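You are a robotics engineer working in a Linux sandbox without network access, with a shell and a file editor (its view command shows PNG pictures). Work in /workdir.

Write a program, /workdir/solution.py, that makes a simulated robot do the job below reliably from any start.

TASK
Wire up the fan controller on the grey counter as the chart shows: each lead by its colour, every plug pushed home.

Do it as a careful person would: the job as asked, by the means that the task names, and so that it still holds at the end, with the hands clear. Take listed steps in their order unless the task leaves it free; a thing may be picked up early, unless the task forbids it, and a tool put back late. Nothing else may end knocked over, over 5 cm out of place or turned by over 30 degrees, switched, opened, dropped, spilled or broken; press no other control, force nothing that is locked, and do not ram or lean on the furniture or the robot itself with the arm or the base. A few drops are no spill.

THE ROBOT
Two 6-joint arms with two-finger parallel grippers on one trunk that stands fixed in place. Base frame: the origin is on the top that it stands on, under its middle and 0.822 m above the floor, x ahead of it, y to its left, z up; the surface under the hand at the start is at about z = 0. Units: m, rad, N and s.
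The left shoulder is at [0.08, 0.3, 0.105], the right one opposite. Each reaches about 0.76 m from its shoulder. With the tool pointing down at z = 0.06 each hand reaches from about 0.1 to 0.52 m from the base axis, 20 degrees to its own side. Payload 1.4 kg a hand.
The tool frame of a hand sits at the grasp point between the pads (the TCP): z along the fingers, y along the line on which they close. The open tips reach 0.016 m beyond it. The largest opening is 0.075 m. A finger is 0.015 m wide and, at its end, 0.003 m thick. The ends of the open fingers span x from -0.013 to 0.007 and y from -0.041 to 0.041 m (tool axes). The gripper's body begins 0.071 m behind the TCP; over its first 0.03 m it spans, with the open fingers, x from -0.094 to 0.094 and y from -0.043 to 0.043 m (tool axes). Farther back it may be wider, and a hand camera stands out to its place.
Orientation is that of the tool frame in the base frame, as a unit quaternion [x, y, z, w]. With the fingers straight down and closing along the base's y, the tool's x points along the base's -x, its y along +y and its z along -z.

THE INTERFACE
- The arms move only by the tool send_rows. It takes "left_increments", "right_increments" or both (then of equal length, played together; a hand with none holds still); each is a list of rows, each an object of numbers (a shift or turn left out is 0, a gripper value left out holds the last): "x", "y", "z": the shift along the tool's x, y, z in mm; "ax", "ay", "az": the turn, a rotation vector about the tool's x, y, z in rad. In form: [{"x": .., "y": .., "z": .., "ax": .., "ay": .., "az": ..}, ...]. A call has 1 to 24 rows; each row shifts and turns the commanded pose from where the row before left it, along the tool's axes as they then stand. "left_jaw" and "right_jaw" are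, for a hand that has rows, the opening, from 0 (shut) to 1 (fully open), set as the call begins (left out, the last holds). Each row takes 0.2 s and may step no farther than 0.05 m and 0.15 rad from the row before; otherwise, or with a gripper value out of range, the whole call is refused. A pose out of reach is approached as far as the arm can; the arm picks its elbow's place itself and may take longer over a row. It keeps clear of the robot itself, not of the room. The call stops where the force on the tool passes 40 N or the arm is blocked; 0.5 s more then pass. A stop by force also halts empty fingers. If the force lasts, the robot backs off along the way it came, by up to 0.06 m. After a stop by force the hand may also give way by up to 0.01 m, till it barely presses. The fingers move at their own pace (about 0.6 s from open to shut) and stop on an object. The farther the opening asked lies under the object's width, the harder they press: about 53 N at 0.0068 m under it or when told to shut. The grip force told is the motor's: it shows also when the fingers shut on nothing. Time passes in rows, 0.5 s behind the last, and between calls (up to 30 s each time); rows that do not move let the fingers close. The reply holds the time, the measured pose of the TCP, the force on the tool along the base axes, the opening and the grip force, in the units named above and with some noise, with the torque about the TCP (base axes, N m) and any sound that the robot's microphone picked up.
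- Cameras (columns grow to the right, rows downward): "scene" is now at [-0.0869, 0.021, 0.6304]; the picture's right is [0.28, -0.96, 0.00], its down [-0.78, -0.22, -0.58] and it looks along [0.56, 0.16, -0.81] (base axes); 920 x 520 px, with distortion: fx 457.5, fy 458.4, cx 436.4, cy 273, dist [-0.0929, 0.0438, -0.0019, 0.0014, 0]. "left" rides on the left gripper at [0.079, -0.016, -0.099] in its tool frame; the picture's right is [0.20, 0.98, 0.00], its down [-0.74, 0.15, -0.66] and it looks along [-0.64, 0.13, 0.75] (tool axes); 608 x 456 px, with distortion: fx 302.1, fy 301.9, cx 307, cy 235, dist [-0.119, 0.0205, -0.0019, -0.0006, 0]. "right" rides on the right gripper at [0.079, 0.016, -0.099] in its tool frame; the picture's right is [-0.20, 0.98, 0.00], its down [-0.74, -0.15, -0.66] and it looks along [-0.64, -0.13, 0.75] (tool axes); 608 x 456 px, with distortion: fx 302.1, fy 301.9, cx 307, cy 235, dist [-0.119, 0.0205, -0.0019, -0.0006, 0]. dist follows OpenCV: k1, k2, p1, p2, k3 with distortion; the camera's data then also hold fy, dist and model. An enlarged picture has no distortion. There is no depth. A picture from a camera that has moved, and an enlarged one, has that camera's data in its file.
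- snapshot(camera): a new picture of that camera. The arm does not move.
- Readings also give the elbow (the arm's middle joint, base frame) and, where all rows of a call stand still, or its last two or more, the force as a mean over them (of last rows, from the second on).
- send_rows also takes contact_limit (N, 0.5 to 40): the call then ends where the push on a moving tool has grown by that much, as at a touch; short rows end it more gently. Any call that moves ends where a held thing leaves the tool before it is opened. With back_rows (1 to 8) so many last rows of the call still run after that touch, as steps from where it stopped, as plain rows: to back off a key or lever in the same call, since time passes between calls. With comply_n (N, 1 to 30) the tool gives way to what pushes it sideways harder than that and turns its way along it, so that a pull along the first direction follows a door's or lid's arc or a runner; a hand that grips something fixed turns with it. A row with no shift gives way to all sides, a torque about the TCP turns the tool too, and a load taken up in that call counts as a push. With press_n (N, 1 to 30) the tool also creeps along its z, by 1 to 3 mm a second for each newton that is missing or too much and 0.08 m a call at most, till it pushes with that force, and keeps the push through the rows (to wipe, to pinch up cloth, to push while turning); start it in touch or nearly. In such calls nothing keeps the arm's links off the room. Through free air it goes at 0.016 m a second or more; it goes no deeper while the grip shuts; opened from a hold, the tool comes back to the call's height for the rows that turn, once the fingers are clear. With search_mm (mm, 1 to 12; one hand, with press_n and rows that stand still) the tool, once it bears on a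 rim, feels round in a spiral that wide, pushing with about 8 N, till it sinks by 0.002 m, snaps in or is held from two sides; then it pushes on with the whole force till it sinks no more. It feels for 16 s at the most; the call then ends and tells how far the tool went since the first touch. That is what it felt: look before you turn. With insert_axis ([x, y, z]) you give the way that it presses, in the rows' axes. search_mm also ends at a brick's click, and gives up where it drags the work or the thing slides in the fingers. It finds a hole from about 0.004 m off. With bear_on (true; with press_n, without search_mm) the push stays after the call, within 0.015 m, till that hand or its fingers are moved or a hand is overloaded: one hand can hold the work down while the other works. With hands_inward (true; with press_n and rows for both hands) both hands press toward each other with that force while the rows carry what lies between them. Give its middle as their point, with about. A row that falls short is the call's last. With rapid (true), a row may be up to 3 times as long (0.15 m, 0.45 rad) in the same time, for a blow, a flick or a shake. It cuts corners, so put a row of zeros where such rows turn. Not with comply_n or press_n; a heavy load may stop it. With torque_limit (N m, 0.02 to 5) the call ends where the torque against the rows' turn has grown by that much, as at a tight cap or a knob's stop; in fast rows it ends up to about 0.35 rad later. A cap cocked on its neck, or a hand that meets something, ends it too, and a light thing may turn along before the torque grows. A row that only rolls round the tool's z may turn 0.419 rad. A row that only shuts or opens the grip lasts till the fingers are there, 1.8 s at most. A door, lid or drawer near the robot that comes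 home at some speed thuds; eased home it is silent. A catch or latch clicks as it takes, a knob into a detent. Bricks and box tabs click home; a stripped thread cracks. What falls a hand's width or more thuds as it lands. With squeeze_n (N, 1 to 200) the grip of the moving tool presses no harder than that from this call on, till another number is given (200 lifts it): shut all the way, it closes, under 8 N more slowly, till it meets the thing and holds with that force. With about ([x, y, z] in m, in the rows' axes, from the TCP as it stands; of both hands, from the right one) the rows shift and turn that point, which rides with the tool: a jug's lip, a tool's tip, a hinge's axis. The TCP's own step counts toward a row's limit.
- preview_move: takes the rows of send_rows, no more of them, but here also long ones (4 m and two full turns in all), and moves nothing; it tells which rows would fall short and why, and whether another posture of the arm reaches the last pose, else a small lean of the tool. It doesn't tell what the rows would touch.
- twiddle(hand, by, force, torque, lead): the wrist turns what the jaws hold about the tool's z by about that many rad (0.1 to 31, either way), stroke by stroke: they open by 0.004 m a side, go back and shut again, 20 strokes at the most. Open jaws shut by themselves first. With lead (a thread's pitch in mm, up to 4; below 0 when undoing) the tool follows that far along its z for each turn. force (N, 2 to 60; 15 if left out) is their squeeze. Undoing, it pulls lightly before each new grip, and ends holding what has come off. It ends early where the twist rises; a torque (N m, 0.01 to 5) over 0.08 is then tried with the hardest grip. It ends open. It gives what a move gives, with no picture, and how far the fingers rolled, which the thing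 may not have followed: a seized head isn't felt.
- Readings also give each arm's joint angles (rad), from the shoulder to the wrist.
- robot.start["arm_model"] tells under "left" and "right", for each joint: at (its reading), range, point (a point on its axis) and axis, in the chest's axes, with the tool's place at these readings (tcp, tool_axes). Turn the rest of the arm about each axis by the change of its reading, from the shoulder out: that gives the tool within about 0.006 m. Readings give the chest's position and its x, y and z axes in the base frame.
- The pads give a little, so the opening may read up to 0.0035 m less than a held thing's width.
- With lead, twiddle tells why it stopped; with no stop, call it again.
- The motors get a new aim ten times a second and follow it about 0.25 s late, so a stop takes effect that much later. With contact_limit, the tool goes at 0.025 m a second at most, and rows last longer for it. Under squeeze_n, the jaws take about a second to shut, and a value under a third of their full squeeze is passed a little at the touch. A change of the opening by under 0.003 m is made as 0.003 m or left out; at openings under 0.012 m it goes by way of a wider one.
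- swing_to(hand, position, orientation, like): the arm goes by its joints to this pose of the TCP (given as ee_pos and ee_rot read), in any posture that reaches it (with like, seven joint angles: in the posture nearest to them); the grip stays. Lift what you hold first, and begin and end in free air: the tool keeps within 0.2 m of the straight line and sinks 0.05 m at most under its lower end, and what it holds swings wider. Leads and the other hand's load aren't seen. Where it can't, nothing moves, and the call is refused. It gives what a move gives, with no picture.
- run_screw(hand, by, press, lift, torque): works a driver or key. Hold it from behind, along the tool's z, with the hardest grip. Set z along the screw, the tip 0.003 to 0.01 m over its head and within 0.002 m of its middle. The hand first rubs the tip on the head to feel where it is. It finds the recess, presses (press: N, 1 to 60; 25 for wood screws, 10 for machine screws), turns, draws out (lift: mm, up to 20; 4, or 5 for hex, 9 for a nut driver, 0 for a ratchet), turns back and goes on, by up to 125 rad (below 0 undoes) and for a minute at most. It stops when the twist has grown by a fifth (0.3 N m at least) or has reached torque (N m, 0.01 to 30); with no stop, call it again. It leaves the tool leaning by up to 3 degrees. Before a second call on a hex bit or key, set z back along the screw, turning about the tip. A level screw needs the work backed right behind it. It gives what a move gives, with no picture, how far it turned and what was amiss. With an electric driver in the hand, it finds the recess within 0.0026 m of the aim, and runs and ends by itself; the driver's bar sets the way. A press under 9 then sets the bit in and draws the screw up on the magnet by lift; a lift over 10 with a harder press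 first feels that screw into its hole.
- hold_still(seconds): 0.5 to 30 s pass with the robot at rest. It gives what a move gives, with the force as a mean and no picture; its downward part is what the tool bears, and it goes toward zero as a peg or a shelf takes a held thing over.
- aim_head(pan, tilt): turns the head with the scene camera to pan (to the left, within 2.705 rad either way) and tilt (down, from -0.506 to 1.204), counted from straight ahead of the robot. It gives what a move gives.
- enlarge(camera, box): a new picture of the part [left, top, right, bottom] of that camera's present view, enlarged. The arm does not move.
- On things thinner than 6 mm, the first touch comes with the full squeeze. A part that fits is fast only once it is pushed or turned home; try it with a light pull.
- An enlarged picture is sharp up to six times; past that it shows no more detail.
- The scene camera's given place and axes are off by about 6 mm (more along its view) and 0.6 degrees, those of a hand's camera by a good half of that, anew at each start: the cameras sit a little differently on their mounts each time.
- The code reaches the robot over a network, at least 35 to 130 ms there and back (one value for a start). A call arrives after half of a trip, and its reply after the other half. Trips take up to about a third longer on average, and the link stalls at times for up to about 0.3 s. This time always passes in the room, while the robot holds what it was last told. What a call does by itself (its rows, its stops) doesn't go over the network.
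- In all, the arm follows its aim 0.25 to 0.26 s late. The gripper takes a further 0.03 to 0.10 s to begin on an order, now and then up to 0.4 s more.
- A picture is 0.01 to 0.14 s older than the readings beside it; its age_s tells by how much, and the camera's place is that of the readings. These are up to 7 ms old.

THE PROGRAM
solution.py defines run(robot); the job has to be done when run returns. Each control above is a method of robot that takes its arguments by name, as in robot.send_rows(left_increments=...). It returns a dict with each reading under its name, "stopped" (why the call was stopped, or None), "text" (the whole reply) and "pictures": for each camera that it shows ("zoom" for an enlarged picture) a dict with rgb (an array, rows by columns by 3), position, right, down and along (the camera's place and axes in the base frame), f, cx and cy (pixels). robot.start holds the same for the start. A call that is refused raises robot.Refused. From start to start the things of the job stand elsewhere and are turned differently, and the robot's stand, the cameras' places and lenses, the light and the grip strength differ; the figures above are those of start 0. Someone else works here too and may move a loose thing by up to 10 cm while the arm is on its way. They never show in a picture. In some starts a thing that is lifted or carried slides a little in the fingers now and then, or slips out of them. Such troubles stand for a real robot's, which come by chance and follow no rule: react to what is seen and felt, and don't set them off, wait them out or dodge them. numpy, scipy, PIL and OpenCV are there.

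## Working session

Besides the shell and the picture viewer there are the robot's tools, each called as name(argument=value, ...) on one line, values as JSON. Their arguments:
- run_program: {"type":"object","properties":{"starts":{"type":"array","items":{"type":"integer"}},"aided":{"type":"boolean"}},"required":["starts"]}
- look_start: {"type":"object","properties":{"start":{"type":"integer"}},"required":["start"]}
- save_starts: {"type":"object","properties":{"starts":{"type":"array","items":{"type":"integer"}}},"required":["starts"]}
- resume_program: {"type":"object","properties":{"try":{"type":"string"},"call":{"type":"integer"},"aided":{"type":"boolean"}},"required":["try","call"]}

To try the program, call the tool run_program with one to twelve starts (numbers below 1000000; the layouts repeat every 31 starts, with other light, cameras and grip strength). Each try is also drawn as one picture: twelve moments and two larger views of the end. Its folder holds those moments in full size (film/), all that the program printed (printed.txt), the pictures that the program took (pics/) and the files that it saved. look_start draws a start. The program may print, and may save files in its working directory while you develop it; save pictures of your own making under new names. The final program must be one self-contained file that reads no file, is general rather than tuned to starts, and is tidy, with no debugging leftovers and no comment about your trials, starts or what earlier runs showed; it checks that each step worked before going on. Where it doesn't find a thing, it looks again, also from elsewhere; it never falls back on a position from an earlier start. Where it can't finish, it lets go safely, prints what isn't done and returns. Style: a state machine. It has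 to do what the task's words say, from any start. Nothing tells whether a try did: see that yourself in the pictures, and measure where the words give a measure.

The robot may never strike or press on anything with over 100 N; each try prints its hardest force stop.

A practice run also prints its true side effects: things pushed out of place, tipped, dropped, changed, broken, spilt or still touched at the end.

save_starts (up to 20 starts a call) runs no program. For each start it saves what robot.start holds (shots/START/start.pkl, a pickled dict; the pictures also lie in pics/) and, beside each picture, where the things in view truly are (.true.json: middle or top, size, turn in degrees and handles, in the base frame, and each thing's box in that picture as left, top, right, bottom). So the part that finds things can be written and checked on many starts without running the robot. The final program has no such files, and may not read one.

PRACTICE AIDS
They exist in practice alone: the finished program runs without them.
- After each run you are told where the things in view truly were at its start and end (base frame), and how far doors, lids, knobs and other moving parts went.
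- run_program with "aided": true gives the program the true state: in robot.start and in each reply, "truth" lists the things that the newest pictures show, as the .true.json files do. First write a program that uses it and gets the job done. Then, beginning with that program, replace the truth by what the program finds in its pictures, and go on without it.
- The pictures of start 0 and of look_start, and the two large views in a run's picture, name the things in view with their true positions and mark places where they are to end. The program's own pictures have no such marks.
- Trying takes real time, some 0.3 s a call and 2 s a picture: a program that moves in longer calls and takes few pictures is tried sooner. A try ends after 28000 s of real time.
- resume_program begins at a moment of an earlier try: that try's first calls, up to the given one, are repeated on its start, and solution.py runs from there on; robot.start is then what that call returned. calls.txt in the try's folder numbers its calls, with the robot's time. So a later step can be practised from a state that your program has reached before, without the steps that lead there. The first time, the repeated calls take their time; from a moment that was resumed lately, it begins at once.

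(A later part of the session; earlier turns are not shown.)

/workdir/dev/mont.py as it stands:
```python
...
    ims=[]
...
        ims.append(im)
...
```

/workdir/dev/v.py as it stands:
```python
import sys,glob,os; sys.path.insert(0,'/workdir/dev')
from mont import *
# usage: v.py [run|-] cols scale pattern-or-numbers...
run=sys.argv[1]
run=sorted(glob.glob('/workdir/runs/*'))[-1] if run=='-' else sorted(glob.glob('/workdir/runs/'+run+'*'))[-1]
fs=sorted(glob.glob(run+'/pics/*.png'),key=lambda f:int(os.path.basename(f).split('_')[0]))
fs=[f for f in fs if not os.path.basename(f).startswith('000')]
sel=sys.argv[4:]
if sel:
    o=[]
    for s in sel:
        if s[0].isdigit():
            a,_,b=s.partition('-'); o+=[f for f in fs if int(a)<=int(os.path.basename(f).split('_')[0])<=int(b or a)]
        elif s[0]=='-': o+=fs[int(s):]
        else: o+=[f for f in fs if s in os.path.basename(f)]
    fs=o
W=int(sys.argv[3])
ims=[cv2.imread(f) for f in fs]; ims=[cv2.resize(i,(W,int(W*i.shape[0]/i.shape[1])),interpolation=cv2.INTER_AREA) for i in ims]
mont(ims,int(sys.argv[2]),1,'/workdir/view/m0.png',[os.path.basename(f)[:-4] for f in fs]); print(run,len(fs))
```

run_program(starts=[5,10,17,26,30,23], aided=true)

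```text
start 5: the program ran to its end; ended at 15 s after 17 calls; force stops 0; side effects: none; picture: runs/016_start5/film.png
truly, at the start (base frame, m): yellow lead middle [0.479, 0.461, 0.002]; yellow plug middle [0.384, 0.367, 0.006], turned 144.0 degrees; yellow plug middle [0.42, 0.341, 0.006], turned -36.0 degrees; green lead middle [0.178, -0.184, 0.002]; green plug middle [0.222, -0.058, 0.006], turned 150.0 degrees; green plug middle [0.261, -0.079, 0.006], turned -31.0 degrees; white lead middle [0.453, -0.2, 0.002]; white plug middle [0.412, -0.076, 0.006], turned -166.0 degrees; white plug middle [0.454, -0.065, 0.006], turned 15.0 degrees; blue lead middle [0.233, 0.431, 0.002]; blue plug middle [0.262, 0.303, 0.006], turned -158.0 degrees; blue plug middle [0.302, 0.32, 0.006], turned -158.0 degrees; red lead middle [0.193, 0.287, 0.002]; red plug middle [0.211, 0.157, 0.006], turned -163.0 degrees; red plug middle [0.253, 0.17, 0.006], turned 162.0 degrees; orange lead middle [0.294, -0.098, 0.004]
truly, at the end (base frame, m): yellow lead middle [0.479, 0.461, 0.002]; yellow plug middle [0.384, 0.367, 0.006], turned 144.0 degrees; yellow plug middle [0.42, 0.341, 0.006], turned -36.0 degrees; green lead middle [0.178, -0.184, 0.002]; green plug middle [0.222, -0.058, 0.006], turned 150.0 degrees; green plug middle [0.261, -0.079, 0.006], turned -31.0 degrees; white lead middle [0.453, -0.2, 0.002]; white plug middle [0.412, -0.076, 0.006], turned -166.0 degrees; white plug middle [0.454, -0.065, 0.006], turned 15.0 degrees; blue lead middle [0.233, 0.431, 0.002]; blue plug middle [0.262, 0.303, 0.006], turned -158.0 degrees; blue plug middle [0.302, 0.32, 0.006], turned -158.0 degrees; red lead middle [0.193, 0.287, 0.002];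 red plug middle [0.211, 0.157, 0.006], turned -163.0 degrees; red plug middle [0.253, 0.17, 0.006], turned 162.0 degrees; orange lead middle [0.294, -0.098, 0.004]
every row is in reach
13.9 t 15.0 p [0.2007 0.1989 0.0696] err mm [ 0.7 -1.1 -0.4] deg [-0.4  0.1 -0.2] F [ 0.8 -0.4 -0.1] w 0.075

start 10: the program ran to its end; ended at 14 s after 17 calls; force stops 0; side effects: none; picture: runs/016_start10/film.png
truly, at the start (base frame, m): yellow lead middle [0.403, 0.587, 0.002]; yellow plug middle [0.375, 0.457, 0.006], turned 178.0 degrees; yellow plug middle [0.419, 0.455, 0.006], turned -3.0 degrees; green lead middle [0.131, 0.005, 0.002]; green plug middle [0.105, 0.136, 0.006], turned -178.0 degrees; green plug middle [0.149, 0.137, 0.006], turned 2.0 degrees; white lead middle [0.391, -0.131, 0.003]; white plug middle [0.399, -0.003, 0.006], turned 168.0 degrees; white plug middle [0.442, -0.003, 0.006], turned 167.0 degrees; blue lead middle [0.21, 0.478, 0.002]; red lead middle [0.259, 0.198, 0.002]; red plug middle [0.211, 0.076, 0.006], turned 168.0 degrees; red plug middle [0.254, 0.067, 0.006], turned 133.0 degrees; orange lead middle [0.331, -0.121, 0.003]; orange plug middle [0.306, 0.009, 0.006], turned 1.0 degrees; orange plug middle [0.35, 0.007, 0.006], turned -1.0 degrees
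truly, at the end (base frame, m): yellow plug middle [0.375, 0.457, 0.006], turned 178.0 degrees; green lead middle [0.131, 0.005, 0.002]; green plug middle [0.105, 0.136, 0.006], turned -178.0 degrees; green plug middle [0.149, 0.137, 0.006], turned 2.0 degrees; white lead middle [0.391, -0.131, 0.003]; white plug middle [0.399, -0.003, 0.006], turned 168.0 degrees; white plug middle [0.442, -0.003, 0.006], turned 167.0 degrees; blue lead middle [0.21, 0.478, 0.002]; blue plug middle [0.188, 0.349, 0.006], turned 160.0 degrees; red lead middle [0.259, 0.198, 0.002]; red plug middle [0.211, 0.076, 0.006], turned 168.0 degrees; red plug middle [0.254, 0.067, 0.006], turned 133.0 degrees; orange lead middle [0.331, -0.121, 0.003]; orange plug middle [0.306, 0.009, 0.006], turned 1.0 degrees; orange plug middle [0.35, 0.007, 0.006], turned -1.0 degrees
every row is in reach
13.3 t 14.3 p [0.2014 0.1986 0.0702] err mm [ 1.4 -1.4  0.2] deg [-0.8 -0.1 -0.1] F [ 0.5 -0.9  0.8] w 0.075

start 17: the program ran to its end; ended at 15 s after 17 calls; force stops 0; side effects: none; picture: runs/016_start17/film.png
truly, at the start (base frame, m): yellow lead middle [0.416, 0.488, 0.002]; yellow plug middle [0.378, 0.36, 0.006], turned 173.0 degrees; yellow plug middle [0.422, 0.355, 0.006], turned -8.0 degrees; green lead middle [0.298, -0.222, 0.002]; green plug middle [0.227, -0.109, 0.006], turned -157.0 degrees; green plug middle [0.268, -0.092, 0.006], turned 23.0 degrees; white lead middle [0.433, -0.187, 0.002]; white plug middle [0.392, -0.06, 0.006], turned -172.0 degrees; white plug middle [0.436, -0.054, 0.006], turned 8.0 degrees; blue lead middle [0.169, 0.424, 0.002]; blue plug middle [0.206, 0.298, 0.006], turned -154.0 degrees; blue plug middle [0.246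, 0.318, 0.006], turned 143.0 degrees; red lead middle [0.243, 0.22, 0.002]; red plug middle [0.151, 0.144, 0.006], turned 150.0 degrees; red plug middle [0.189, 0.122, 0.006], turned -26.0 degrees; orange lead middle [0.255, -0.129, 0.004]
truly, at the end (base frame, m): yellow lead middle [0.416, 0.488, 0.002]; yellow plug middle [0.378, 0.36, 0.006], turned 173.0 degrees; yellow plug middle [0.422, 0.355, 0.006], turned -8.0 degrees; green lead middle [0.298, -0.222, 0.002]; green plug middle [0.227, -0.109, 0.006], turned -157.0 degrees; green plug middle [0.268, -0.092, 0.006], turned 23.0 degrees; white lead middle [0.433, -0.187, 0.002]; white plug middle [0.392, -0.06, 0.006], turned -172.0 degrees; white plug middle [0.436, -0.054, 0.006], turned 8.0 degrees; blue lead middle [0.169, 0.424, 0.002]; blue plug middle [0.206, 0.298, 0.006], turned -154.0 degrees; blue plug middle [0.246, 0.318, 0.006], turned 143.0 degrees; red lead middle [0.243, 0.22, 0.002]; red plug middle [0.151, 0.144, 0.006], turned 150.0 degrees; red plug middle [0.189, 0.122, 0.006], turned -26.0 degrees; orange lead middle [0.255, -0.129, 0.004]
every row is in reach
14.2 t 15.3 p [0.2007 0.199  0.0704] err mm [ 0.7 -1.   0.4] deg [-0.6  0.1 -0.2] F [-0.6 -0.2  0.8] w 0.075

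start 26: the program ran to its end; ended at 14 s after 17 calls; force stops 0; side effects: none; picture: runs/016_start26/film.png
truly, at the start (base frame, m): yellow lead middle [0.365, 0.467, 0.002]; yellow plug middle [0.335, 0.337, 0.006], turned 177.0 degrees; yellow plug middle [0.379, 0.334, 0.006], turned -4.0 degrees; green lead middle [0.168, -0.209, 0.004]; green plug middle [0.108, -0.083, 0.006], turned 14.0 degrees; green plug middle [0.155, -0.083, 0.006], turned 18.0 degrees; white lead middle [0.329, -0.179, 0.002]; white plug middle [0.36, -0.049, 0.006], turned 157.0 degrees; white plug middle [0.401, -0.067, 0.006], turned -23.0 degrees; blue lead middle [0.18, 0.438, 0.002]; blue plug middle [0.177, 0.307, 0.006], turned 176.0 degrees; blue plug middle [0.221, 0.313, 0.006], turned 12.0 degrees; red lead middle [0.174, 0.214, 0.002]; red plug middle [0.093, 0.111, 0.006], turned 158.0 degrees; red plug middle [0.134, 0.094, 0.006], turned 157.0 degrees; orange lead middle [0.214, -0.197, 0.002]
truly, at the end (base frame, m): yellow lead middle [0.365, 0.467, 0.002]; yellow plug middle [0.335, 0.337, 0.006], turned 177.0 degrees; yellow plug middle [0.379, 0.334, 0.006], turned -4.0 degrees; green lead middle [0.168, -0.209, 0.004]; green plug middle [0.108, -0.083, 0.006], turned 14.0 degrees; green plug middle [0.155, -0.083, 0.006], turned 18.0 degrees; white lead middle [0.329, -0.179, 0.002]; white plug middle [0.36, -0.049, 0.006], turned 157.0 degrees; white plug middle [0.401, -0.067, 0.006], turned -23.0 degrees; blue lead middle [0.18, 0.438, 0.002]; blue plug middle [0.177, 0.307, 0.006], turned 176.0 degrees; blue plug middle [0.221, 0.313, 0.006], turned 12.0 degrees; red lead middle [0.174, 0.214, 0.002]; red plug middle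 [0.093, 0.111, 0.006], turned 158.0 degrees; red plug middle [0.134, 0.094, 0.006], turned 157.0 degrees; orange lead middle [0.214, -0.197, 0.002]
every row is in reach
13.4 t 14.3 p [0.1995 0.1984 0.0702] err mm [-0.5 -1.6  0.2] deg [-0.5  0.  -0.3] F [ 0.1 -0.7 -0.5] w 0.0749

start 30: the program ran to its end; ended at 14 s after 17 calls; force stops 0; side effects: none; picture: runs/016_start30/film.png
truly, at the start (base frame, m): yellow lead middle [0.472, 0.595, 0.002]; yellow plug middle [0.377, 0.501, 0.006], turned 144.0 degrees; yellow plug middle [0.412, 0.475, 0.006], turned -36.0 degrees; green lead middle [0.092, -0.085, 0.002]; green plug middle [0.136, 0.041, 0.006], turned 151.0 degrees; green plug middle [0.174, 0.019, 0.006], turned -29.0 degrees; white lead middle [0.452, -0.153, 0.002]; white plug middle [0.398, -0.031, 0.006], turned -165.0 degrees; white plug middle [0.441, -0.02, 0.006], turned 14.0 degrees; blue lead middle [0.226, 0.613, 0.002]; blue plug middle [0.238, 0.483, 0.006], turned -165.0 degrees; blue plug middle [0.281, 0.494, 0.006], turned -165.0 degrees; red lead middle [0.256, 0.212, 0.002]; red plug middle [0.217, 0.087, 0.006], turned 172.0 degrees; red plug middle [0.261, 0.081, 0.006], turned 137.0 degrees; orange lead middle [0.353, -0.1, 0.002]
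truly, at the end (base frame, m): yellow lead middle [0.472, 0.595, 0.002]; yellow plug middle [0.412, 0.475, 0.006], turned -36.0 degrees; green lead middle [0.092, -0.085, 0.002]; green plug middle [0.136, 0.041, 0.006], turned 151.0 degrees; green plug middle [0.174, 0.019, 0.006], turned -29.0 degrees; white lead middle [0.452, -0.153, 0.002]; white plug middle [0.398, -0.031, 0.006], turned -165.0 degrees; white plug middle [0.441, -0.02, 0.006], turned 14.0 degrees; blue lead middle [0.226, 0.613, 0.002]; blue plug middle [0.238, 0.483, 0.006], turned -165.0 degrees; blue plug middle [0.281, 0.494, 0.006], turned -165.0 degrees; red lead middle [0.256, 0.212, 0.002]; red plug middle [0.217, 0.087, 0.006], turned 172.0 degrees; red plug middle [0.261, 0.081, 0.006], turned 137.0 degrees; orange lead middle [0.353, -0.1, 0.002]; orange plug middle [0.29, 0.014, 0.006], turned -161.0 degrees
every row is in reach
13.1 t 14.1 p [0.2009 0.1979 0.0694] err mm [ 0.9 -2.1 -0.6] deg [-0.5 -0.2 -0.2] F [ 0.1 -0.7  0.2] w 0.075

start 23: the program ran to its end; ended at 15 s after 17 calls; force stops 0; side effects: none; picture: runs/016_start23/film.png
truly, at the start (base frame, m): yellow lead middle [0.349, 0.552, 0.002]; yellow plug middle [0.339, 0.419, 0.006], turned -175.0 degrees; yellow plug middle [0.383, 0.423, 0.006], turned 5.0 degrees; green lead middle [0.197, -0.203, 0.003]; green plug middle [0.166, -0.073, 0.006], turned 6.0 degrees; green plug middle [0.207, -0.072, 0.006], turned 5.0 degrees; white lead middle [0.403, -0.182, 0.002]; white plug middle [0.369, -0.053, 0.006], turned -175.0 degrees; white plug middle [0.413, -0.049, 0.006], turned 5.0 degrees; blue lead middle [0.132, 0.482, 0.002]; red lead middle [0.187, 0.217, 0.002]; red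 plug middle [0.148, 0.092, 0.006], turned 173.0 degrees; red plug middle [0.192, 0.086, 0.006], turned 137.0 degrees; orange lead middle [0.244, -0.215, 0.003]; orange plug middle [0.257, -0.087, 0.006], turned 166.0 degrees; orange plug middle [0.293, -0.093, 0.006], turned 166.0 degrees
truly, at the end (base frame, m): yellow lead middle [0.349, 0.552, 0.002]; yellow plug middle [0.339, 0.419, 0.006], turned -175.0 degrees; yellow plug middle [0.383, 0.423, 0.006], turned 5.0 degrees; green lead middle [0.197, -0.203, 0.003]; green plug middle [0.166, -0.073, 0.006], turned 6.0 degrees; green plug middle [0.207, -0.072, 0.006], turned 5.0 degrees; white lead middle [0.403, -0.182, 0.002]; white plug middle [0.369, -0.053, 0.006], turned -175.0 degrees; white plug middle [0.413, -0.049, 0.006], turned 5.0 degrees; blue lead middle [0.132, 0.482, 0.002]; blue plug middle [0.188, 0.364, 0.006], turned -145.0 degrees; blue plug middle [0.224, 0.389, 0.006], turned -145.0 degrees; red lead middle [0.187, 0.217, 0.002]; red plug middle [0.148, 0.092, 0.006], turned 173.0 degrees; red plug middle [0.192, 0.086, 0.006], turned 137.0 degrees; orange lead middle [0.244, -0.215, 0.003]
every row is in reach
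13.6 t 14.5 p [0.2001 0.1986 0.0699] err mm [ 0.1 -1.4 -0.1] deg [-0.3 -0.2  0.7] F [-0.4  0.7  0.1] w 0.0749
```

```bash
cd /workdir; python3 dev/v.py 016 3 600; ls runs | tail -6
```

```text
/workdir/runs/016_start5 9
016_start10
016_start17
016_start23
016_start26
016_start30
016_start5
```

View /workdir/view/m0.png

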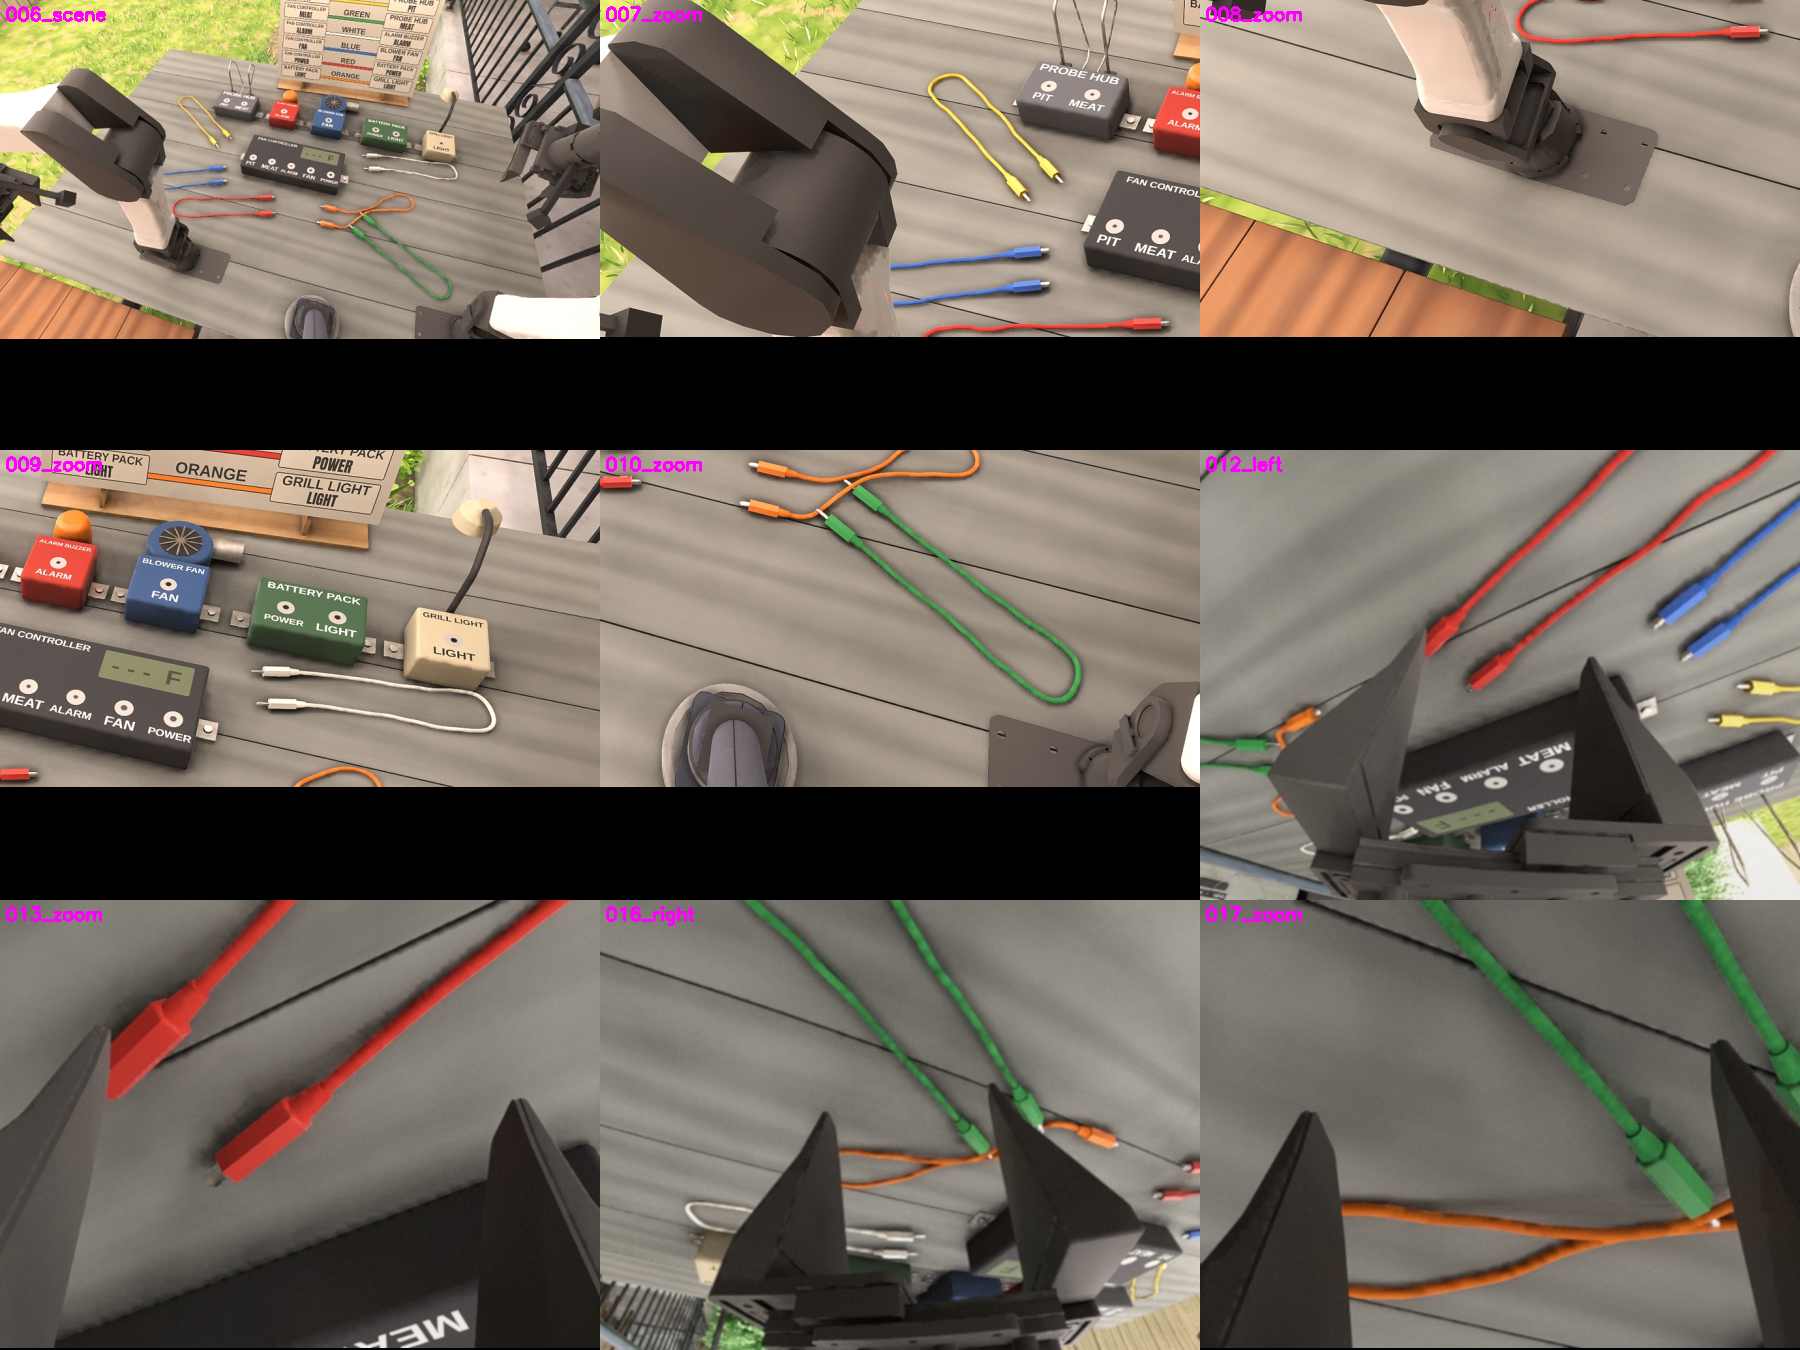

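```bash
cd /workdir; ls; ls dev runs; wc -l dev/*.py
```

```text
dev
pics
runs
shots
solution.py
start0
view
dev:
__pycache__
kin.py
mont.py
mot.py
rect.py
t1.py
v.py

runs:
002_start1
004_start0
005_start0
006_start0
007_start0
008_start0
009_start0
010_start0
011_start0
012_start0
013_start0
014_start0
015_start0
016_start10
016_start17
016_start23
016_start26
016_start30
016_start5
  34 dev/kin.py
  15 dev/mont.py
  52 dev/mot.py
  17 dev/rect.py
  26 dev/t1.py
  19 dev/v.py
 163 total
```

```bash
cd /workdir; cat dev/kin.py dev/mot.py dev/rect.py dev/v.py dev/mont.py; cat solution.py
```

```text
import numpy as np
from scipy.spatial.transform import Rotation as Rot
L1,L2,OFF2,L3,L4,TX=0.264,0.2522,0.2403,0.074,0.166,0.044
LO=np.array([-2.58,-1.535,0.035,-1.535,-1.535,-2.059]); HI=np.array([2.58,2.059,3.054,1.535,1.535,2.059])
def rx(a): c,s=np.cos(a),np.sin(a); return np.array([[1,0,0],[0,c,-s],[0,s,c]])
def ry(a): c,s=np.cos(a),np.sin(a); return np.array([[c,0,s],[0,1,0],[-s,0,c]])
def rz(a): c,s=np.cos(a),np.sin(a); return np.array([[c,-s,0],[s,c,0],[0,0,1]])
SIDE={'left':1,'right':-1}
def canon(h,j):
    s=SIDE[h]; return np.array([-s*j[0],j[1],j[3],j[4],-s*(j[5]-np.pi/2),-s*j[6]])
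def raw(h,q):
    s=SIDE[h]; return [-s*q[0],q[1],0,q[2],q[3],-s*q[4]+np.pi/2,-s*q[5]]
def fk(h,q,all=False):
    R=rz(q[0]); p0=np.array([0.06,0.3*SIDE[h],0.105])+R@[0.02,0,0]
    p1=p0+R@ry(q[1])@[0,0,L1]
    p2=p1+R@ry(q[1]+q[2]-OFF2)@[0,0,L2]
    R=R@ry(q[1]+q[2]+q[3]); p3=p2+R@[0,0,L3]
    R=R@rx(q[4])@rz(q[5])
    p=p3+R@[TX,0,L4]
    return (p,R,[p0,p1,p2,p3]) if all else (p,R)
def ik(h,p,R):
    w=p-R@[TX,0,L4]-[0.06,0.3*SIDE[h],0.105]
    q0=np.arctan2(w[1],w[0]); M=rz(-q0)@R
    q4=np.arcsin(np.clip(-M[1,2],-1,1)); P=np.arctan2(M[0,2],M[2,2])%(2*np.pi); q5=np.arctan2(M[1,0],M[1,1])
    r=np.hypot(w[0],w[1])-0.02-L3*np.sin(P); z=w[2]-L3*np.cos(P)
    c=(r*r+z*z-L1*L1-L2*L2)/(2*L1*L2)
    if abs(c)>1: return None
    e=np.arccos(c); q1=np.arctan2(r,z)-np.arctan2(L2*np.sin(e),L1+L2*c)
    return np.array([q0,q1,e+OFF2,P-q1-e-OFF2,q4,q5])
def margin(q):
    return -9 if q is None else min((q-LO).min(),(HI-q).min(),q[2]-OFF2-0.3)
def tool(yaw,tilt):
    """tool x heads along yaw; tilt>0 turns z toward that heading (camera on top)"""
    return rz(yaw)@ry(-tilt)@rx(np.pi)
import numpy as np
from kin import *
np.set_printoptions(precision=4,suppress=True,linewidth=170)
class Arm:
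    def __init__(s,robot,h):
        s.r=robot; s.h=h; s.read(robot.start); s.cp,s.cR=s.p.copy(),s.R.copy()
    def read(s,rep):
        h=s.h; s.rep=rep; s.p=np.array(rep[h+'_ee_pos']); s.q=canon(h,rep[h+'_joint angles'])
        s.R=Rot.from_quat(rep[h+'_ee_rot']).as_matrix(); s.F=np.array(rep[h+'_wrist_force']); s.w=rep[h+'_gripper_width']
    def rows(s,poses):
        out=[]; p,R=s.cp,s.cR
        for p2,R2 in poses:
            d=R.T@(p2-p)*1000; a=Rot.from_matrix(R.T@R2).as_rotvec()
            out.append(dict(x=d[0],y=d[1],z=d[2],ax=a[0],ay=a[1],az=a[2])); p,R=p2,R2
        return [{k:float(v) for k,v in r.items()} for r in out]
    def play(s,poses,jaw=None,**k):
        for i in range(0,len(poses),24):
            ch=poses[i:i+24]; a={s.h+'_increments':s.rows(ch)}
            if jaw is not None: a[s.h+'_jaw']=jaw
            rep=s.r.send_rows(**a,**k); s.read(rep); s.cp,s.cR=ch[-1]
            extra=[l for l in rep['text'].split('\n') if not l.startswith(('left_','right_','chest','head','time','left joints','right joints'))]
            if extra: print('   !',[e[:200] for e in extra])
            if rep['stopped']: s.cp,s.cR=s.p.copy(),s.R.copy(); break
        return rep
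    def line(s,p,R=None,step=0.03,hold=0,**k):
        p=np.array(p,float); R=s.cR if R is None else R
        a=Rot.from_matrix(s.cR.T@R).as_rotvec(); n=int(max(1,np.ceil(np.linalg.norm(p-s.cp)/step),np.ceil(np.linalg.norm(a)/0.12)))
        return s.play([(s.cp+(p-s.cp)*t,s.cR@Rot.from_rotvec(a*t).as_matrix()) for t in np.arange(1,n+1)/n]+[(p,R)]*hold,**k)
    def joint(s,p,R,**k):
        q0=ik(s.h,s.cp,s.cR); q1=ik(s.h,np.array(p,float),R)
        assert margin(q1)>0,q1
        for n in range(1,100):
            P=[fk(s.h,q0+(q1-q0)*t) for t in np.arange(n+1)/n]
            if all(np.linalg.norm(a[0]-b[0])<0.04 and np.linalg.norm(Rot.from_matrix(a[1].T@b[1]).as_rotvec())<0.14 for a,b in zip(P,P[1:])): break
        return s.play(P[1:],**k)
    def show(s,t=''):
        print(t,'t',s.rep['time'],'p',s.p,'err mm',np.round((s.p-s.cp)*1000,1),'deg',np.round(np.degrees(Rot.from_matrix(s.R@s.cR.T).as_rotvec()),1),'F',s.F,'w',s.w)
def zoom(robot,cam,box): return robot.enlarge(camera=cam,box=[int(b) for b in box])['pictures']['zoom']
def proj(c,P):
    d=np.asarray(P,float)-c['position']; z=d@c['along']; x=d@c['right']/z; y=d@c['down']/z
    if 'dist' in c:
        k1,k2,p1,p2,_=c['dist']; r=x*x+y*y; g=1+k1*r+k2*r*r
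        x,y=x*g+2*p1*x*y+p2*(r+2*x*x),y*g+p1*(r+2*y*y)+2*p2*x*y
    return np.stack([c['cx']+c['f']*x,c['cy']+c.get('fy',c['f'])*y],-1)
def truth(rep,name):
    t=rep.get('truth'); t=t['things'] if isinstance(t,dict) else t
    return [(x['centre'],x['yaw'],x['tilt']) for x in t if x['name']==name]
def scenezoom(robot,P,w=60):
    s=robot.snapshot(camera='scene'); c=s['pictures']['scene']; u=proj(c,P); zoom(robot,'scene',[u[0]-w,u[1]-w*0.565,u[0]+w,u[1]+w*0.565]); return s
def about(p,R,pt,w,n):
    c=p+R@pt
    return [(c-R2@pt,R2) for R2 in [Rot.from_rotvec(np.array(w)*t).as_matrix()@R for t in np.arange(1,n+1)/n]]
import numpy as np, cv2, json
from mot import proj
def load(f):
    c={k:(np.array(v) if isinstance(v,list) else v) for k,v in json.load(open(f[:-3]+'json')).items()}
    c['rgb']=cv2.imread(f)[:,:,::-1].copy(); return c
def rect(c,x0,x1,y0,y1,z,res):
    xs=np.arange(x1,x0,-res); ys=np.arange(y1,y0,-res)
    P=np.stack(list(np.meshgrid(xs,ys,indexing='ij'))+[np.full((len(xs),len(ys)),z)],-1)
    u=proj(c,P).astype(np.float32)
    return cv2.remap(c['rgb'],u[...,0],u[...,1],cv2.INTER_LINEAR)
def ray(c,u):
    u=np.asarray(u,float); x=(u[...,0]-c['cx'])/c['f']; y=(u[...,1]-c['cy'])/c.get('fy',c['f'])
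    if 'dist' in c:
        K=np.eye(3); p=cv2.undistortPoints(np.stack([x,y],-1).reshape(-1,1,2),K,np.array(c['dist'],float)).reshape(u.shape); x,y=p[...,0],p[...,1]
    return x[...,None]*c['right']+y[...,None]*c['down']+c['along']
def onz(c,u,z):
    d=ray(c,u); return c['position']+d*((z-c['position'][2])/d[...,2])[...,None]
import sys,glob,os; sys.path.insert(0,'/workdir/dev')
from mont import *
# usage: v.py [run|-] cols scale pattern-or-numbers...
run=sys.argv[1]
run=sorted(glob.glob('/workdir/runs/*'))[-1] if run=='-' else sorted(glob.glob('/workdir/runs/'+run+'*'))[-1]
fs=sorted(glob.glob(run+'/pics/*.png'),key=lambda f:int(os.path.basename(f).split('_')[0]))
fs=[f for f in fs if not os.path.basename(f).startswith('000')]
sel=sys.argv[4:]
if sel:
    o=[]
    for s in sel:
        if s[0].isdigit():
            a,_,b=s.partition('-'); o+=[f for f in fs if int(a)<=int(os.path.basename(f).split('_')[0])<=int(b or a)]
        elif s[0]=='-': o+=fs[int(s):]
        else: o+=[f for f in fs if s in os.path.basename(f)]
    fs=o
W=int(sys.argv[3])
ims=[cv2.imread(f) for f in fs]; ims=[cv2.resize(i,(W,int(W*i.shape[0]/i.shape[1])),interpolation=cv2.INTER_AREA) for i in ims]
mont(ims,int(sys.argv[2]),1,'/workdir/view/m0.png',[os.path.basename(f)[:-4] for f in fs]); print(run,len(fs))
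import sys, cv2, numpy as np
def mont(files, cols, scale=1.0, out='view/m.png', labels=None):
    ims=[]
    for i,f in enumerate(files):
        im=cv2.imread(f) if isinstance(f,str) else f
        if scale!=1: im=cv2.resize(im,None,fx=scale,fy=scale,interpolation=cv2.INTER_AREA if scale<1 else cv2.INTER_CUBIC)
        im=im.copy()
        if labels: cv2.putText(im,str(labels[i]),(5,20),cv2.FONT_HERSHEY_SIMPLEX,0.6,(255,0,255),2)
        ims.append(im)
    h=max(i.shape[0] for i in ims); w=max(i.shape[1] for i in ims)
    rows=(len(ims)+cols-1)//cols
    M=np.zeros((h*rows,w*cols,3),np.uint8)
    for i,im in enumerate(ims):
        r,c=divmod(i,cols); M[r*h:r*h+im.shape[0],c*w:c*w+im.shape[1]]=im
    cv2.imwrite(out,M)
import sys; sys.path.insert(0,'/workdir/dev')
from mot import *
import pickle
def run(robot):
    L=Arm(robot,'left'); R=Arm(robot,'right')
    L.line(L.cp+[-0.02,0,0.02])
    L.joint(*fk('left',np.array([1.75,-0.2,1.9,1.0,0,0]))); R.joint(*fk('right',np.array([-0.2,-0.2,1.9,1.0,0,0])))
    robot.aim_head(pan=0.28,tilt=0.98)
    s=robot.snapshot(camera='scene'); c=s['pictures']['scene']
    U=proj(c,[[0.05,0.62,0],[0.6,0.62,0.04],[0.6,-0.36,0.04],[0.05,-0.25,0]]); lo=np.maximum(U.min(0),0); hi=np.minimum(U.max(0),[920,520])
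    T=[]
    for i in range(2):
        for j in range(2):
            w=(hi-lo)/2; a=lo+w*[i,j]; r=robot.enlarge(camera='scene',box=[int(a[0]),int(a[1]),int(a[0]+w[0]+2),int(min(520,a[1]+w[1]+2))]); T+=r['truth']['things'] if isinstance(r['truth'],dict) else r['truth']
    pickle.dump(T,open('truth.pkl','wb'))
    for A,P in ((L,[0.2,0.2,0.07]),(R,[0.22,-0.16,0.07])):
        A.joint(P,tool(np.pi-0.6*SIDE[A.h],0),jaw=1)
        robot.snapshot(camera=A.h); zoom(robot,A.h,[187,130,427,310])
    r=robot.preview_move(left_increments=[{'x':1}]); print(r['text'])
    t=r=robot.swing_to(hand='left',position=list(map(float,L.cp)),orientation=list(map(float,Rot.from_matrix(L.cR).as_quat())),like=raw('left',ik('left',L.cp,L.cR)))
    t0=R.rep['time']; L.read(r); L.show(str(t0))
```

View /workdir/start0/pics/000_scene.png

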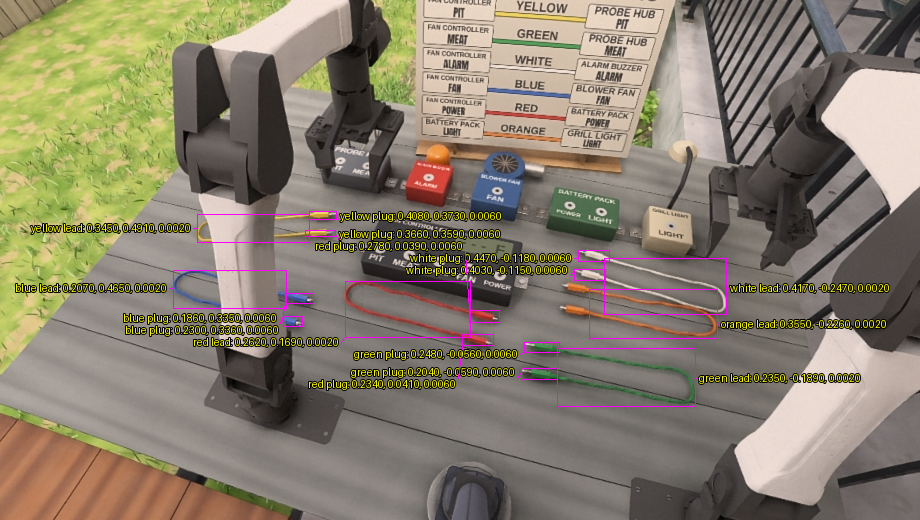

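```bash
cd /workdir; ls runs/016_start5 runs/016_start5/pics runs/015_start0/pics runs/014_start0/pics runs/013_start0/pics; python dev/v.py 016_start5 3 600; cp view/m0.png view/a.png; python dev/v.py 015 4 450; cat runs/015_start0/printed.txt | head -40; ls runs/015_start0
```

```text
runs/013_start0/pics:
014_right.json
014_right.png
017_right.json
017_right.png
019_right.json
019_right.png
022_right.json
022_right.png
024_right.json
024_right.png
026_right.json
026_right.png
028_right.json
028_right.png
034_zoom.json
034_zoom.png

runs/014_start0/pics:
035_zoom.json
035_zoom.png
038_zoom.json
038_zoom.png
040_zoom.json
040_zoom.png
042_zoom.json
042_zoom.png
044_zoom.json
044_zoom.png
047_zoom.json
047_zoom.png

runs/015_start0/pics:
049_zoom.json
049_zoom.png
051_zoom.json
051_zoom.png
053_zoom.json
053_zoom.png
055_zoom.json
055_zoom.png
057_zoom.json
057_zoom.png
059_zoom.json
059_zoom.png
061_zoom.json
061_zoom.png
064_zoom.json
064_zoom.png
074_scene.json
074_scene.png
075_zoom.json
075_zoom.png

runs/016_start5:
calls.txt
film
film.png
pics
printed.txt
solution.py
truth.pkl

runs/016_start5/pics:
000_left.json
000_left.png
000_right.json
000_right.png
000_scene.json
000_scene.png
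006_scene.json
006_scene.png
007_zoom.json
007_zoom.png
008_zoom.json
008_zoom.png
009_zoom.json
009_zoom.png
010_zoom.json
010_zoom.png
012_left.json
012_left.png
013_zoom.json
013_zoom.png
016_right.json
016_right.png
017_zoom.json
017_zoom.png
/workdir/runs/016_start5 9
/workdir/runs/015_start0 10
 t 59.1 p [0.3281 0.2289 0.0758] err mm [-0.2 -0.1  2. ] deg [ 0.  -0.  -0.1] F [-3.6 -1.5 14.6] w 0.0106
([0.338, 0.23, 0.056], 174.0, 1)
   ! ['heard: snap']
 t 59.9 p [0.3283 0.229  0.0723] err mm [0. 0. 1.] deg [-0.   0.2 -0. ] F [-1.5 -1.7  9.4] w 0.0106
([0.338, 0.23, 0.052], 174.0, 2)
 t 60.7 p [0.328  0.2288 0.0715] err mm [-0.3 -0.2  2.7] deg [-0.1 -0.  -0.1] F [-5.   0.  18.1] w 0.0106
([0.338, 0.23, 0.052], 174.0, 2)
 t 61.6 p [0.3274 0.229  0.0694] err mm [-0.9  0.   3.1] deg [-0.1 -0.  -0.1] F [-4.7 -0.3 20.6] w 0.0106
([0.338, 0.23, 0.052], 174.0, 2)
 t 62.4 p [0.3276 0.2292 0.0682] err mm [-0.7  0.2  4.4] deg [-0.1 -0.  -0.1] F [-7.2 -1.  26. ] w 0.0106
([0.338, 0.23, 0.052], 174.0, 2)
 t 63.2 p [0.3261 0.2296 0.0662] err mm [-2.2  0.6  4.9] deg [-0.   0.2 -0. ] F [-8.3 -1.8 28.5] w 0.0106
([0.338, 0.23, 0.052], 174.0, 2)
 t 64.0 p [0.3268 0.2298 0.0654] err mm [-1.5  0.8  6.6] deg [-0.1 -0.  -0.1] F [-10.5  -1.5  34.6] w 0.0106
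([0.338, 0.23, 0.052], 174.0, 4)
s allow a turn about the tool's z of: [2.443, -1.92]
chest position: [-0.0002, -0.0, 0.105]
chest axes: [[1.0, 0.0, 0.0004], [0.0, 1.0, 0.0003], [-0.0004, -0.0003, 1.0]]
head pan, tilt: [0.279, 0.951]
 t 64.9 p [0.329  0.229  0.0688] err mm [ 2.2 -0.8  3.4] deg [-0.3 -0.7 -0.1] F [-5.8 -1.3 19.2] w 0.0106
 t 65.6 p [0.3292 0.2291 0.0701] err mm [ 2.4 -0.7  2.7] deg [-0.3 -0.8 -0.1] F [-5.6 -0.3 16.6] w 0.0106
 t 66.4 p [0.3294 0.2289 0.0714] err mm [ 2.6 -0.9  2. ] deg [-0.3 -0.8 -0.1] F [-4.6 -1.  13.4] w 0.0106
 t 67.2 p [0.3296 0.2289 0.0719] err mm [ 2.8 -0.9  0.5] deg [-0.3 -0.7 -0.1] F [-2.5 -2.2  9.2] w 0.0106
 t 68.5 p [0.3268 0.2314 0.0681] err mm [-2.8  2.5 -3.8] deg [0.6 0.7 0. ] F [-1.6 -0.3 -1.1] w 0.0296
[([0.345, 0.349, 0.006], 56.0, 90), ([0.337, 0.23, 0.052], 172.0, 1)]
calls.txt
film
film.png
pics
printed.txt
solution.py
```

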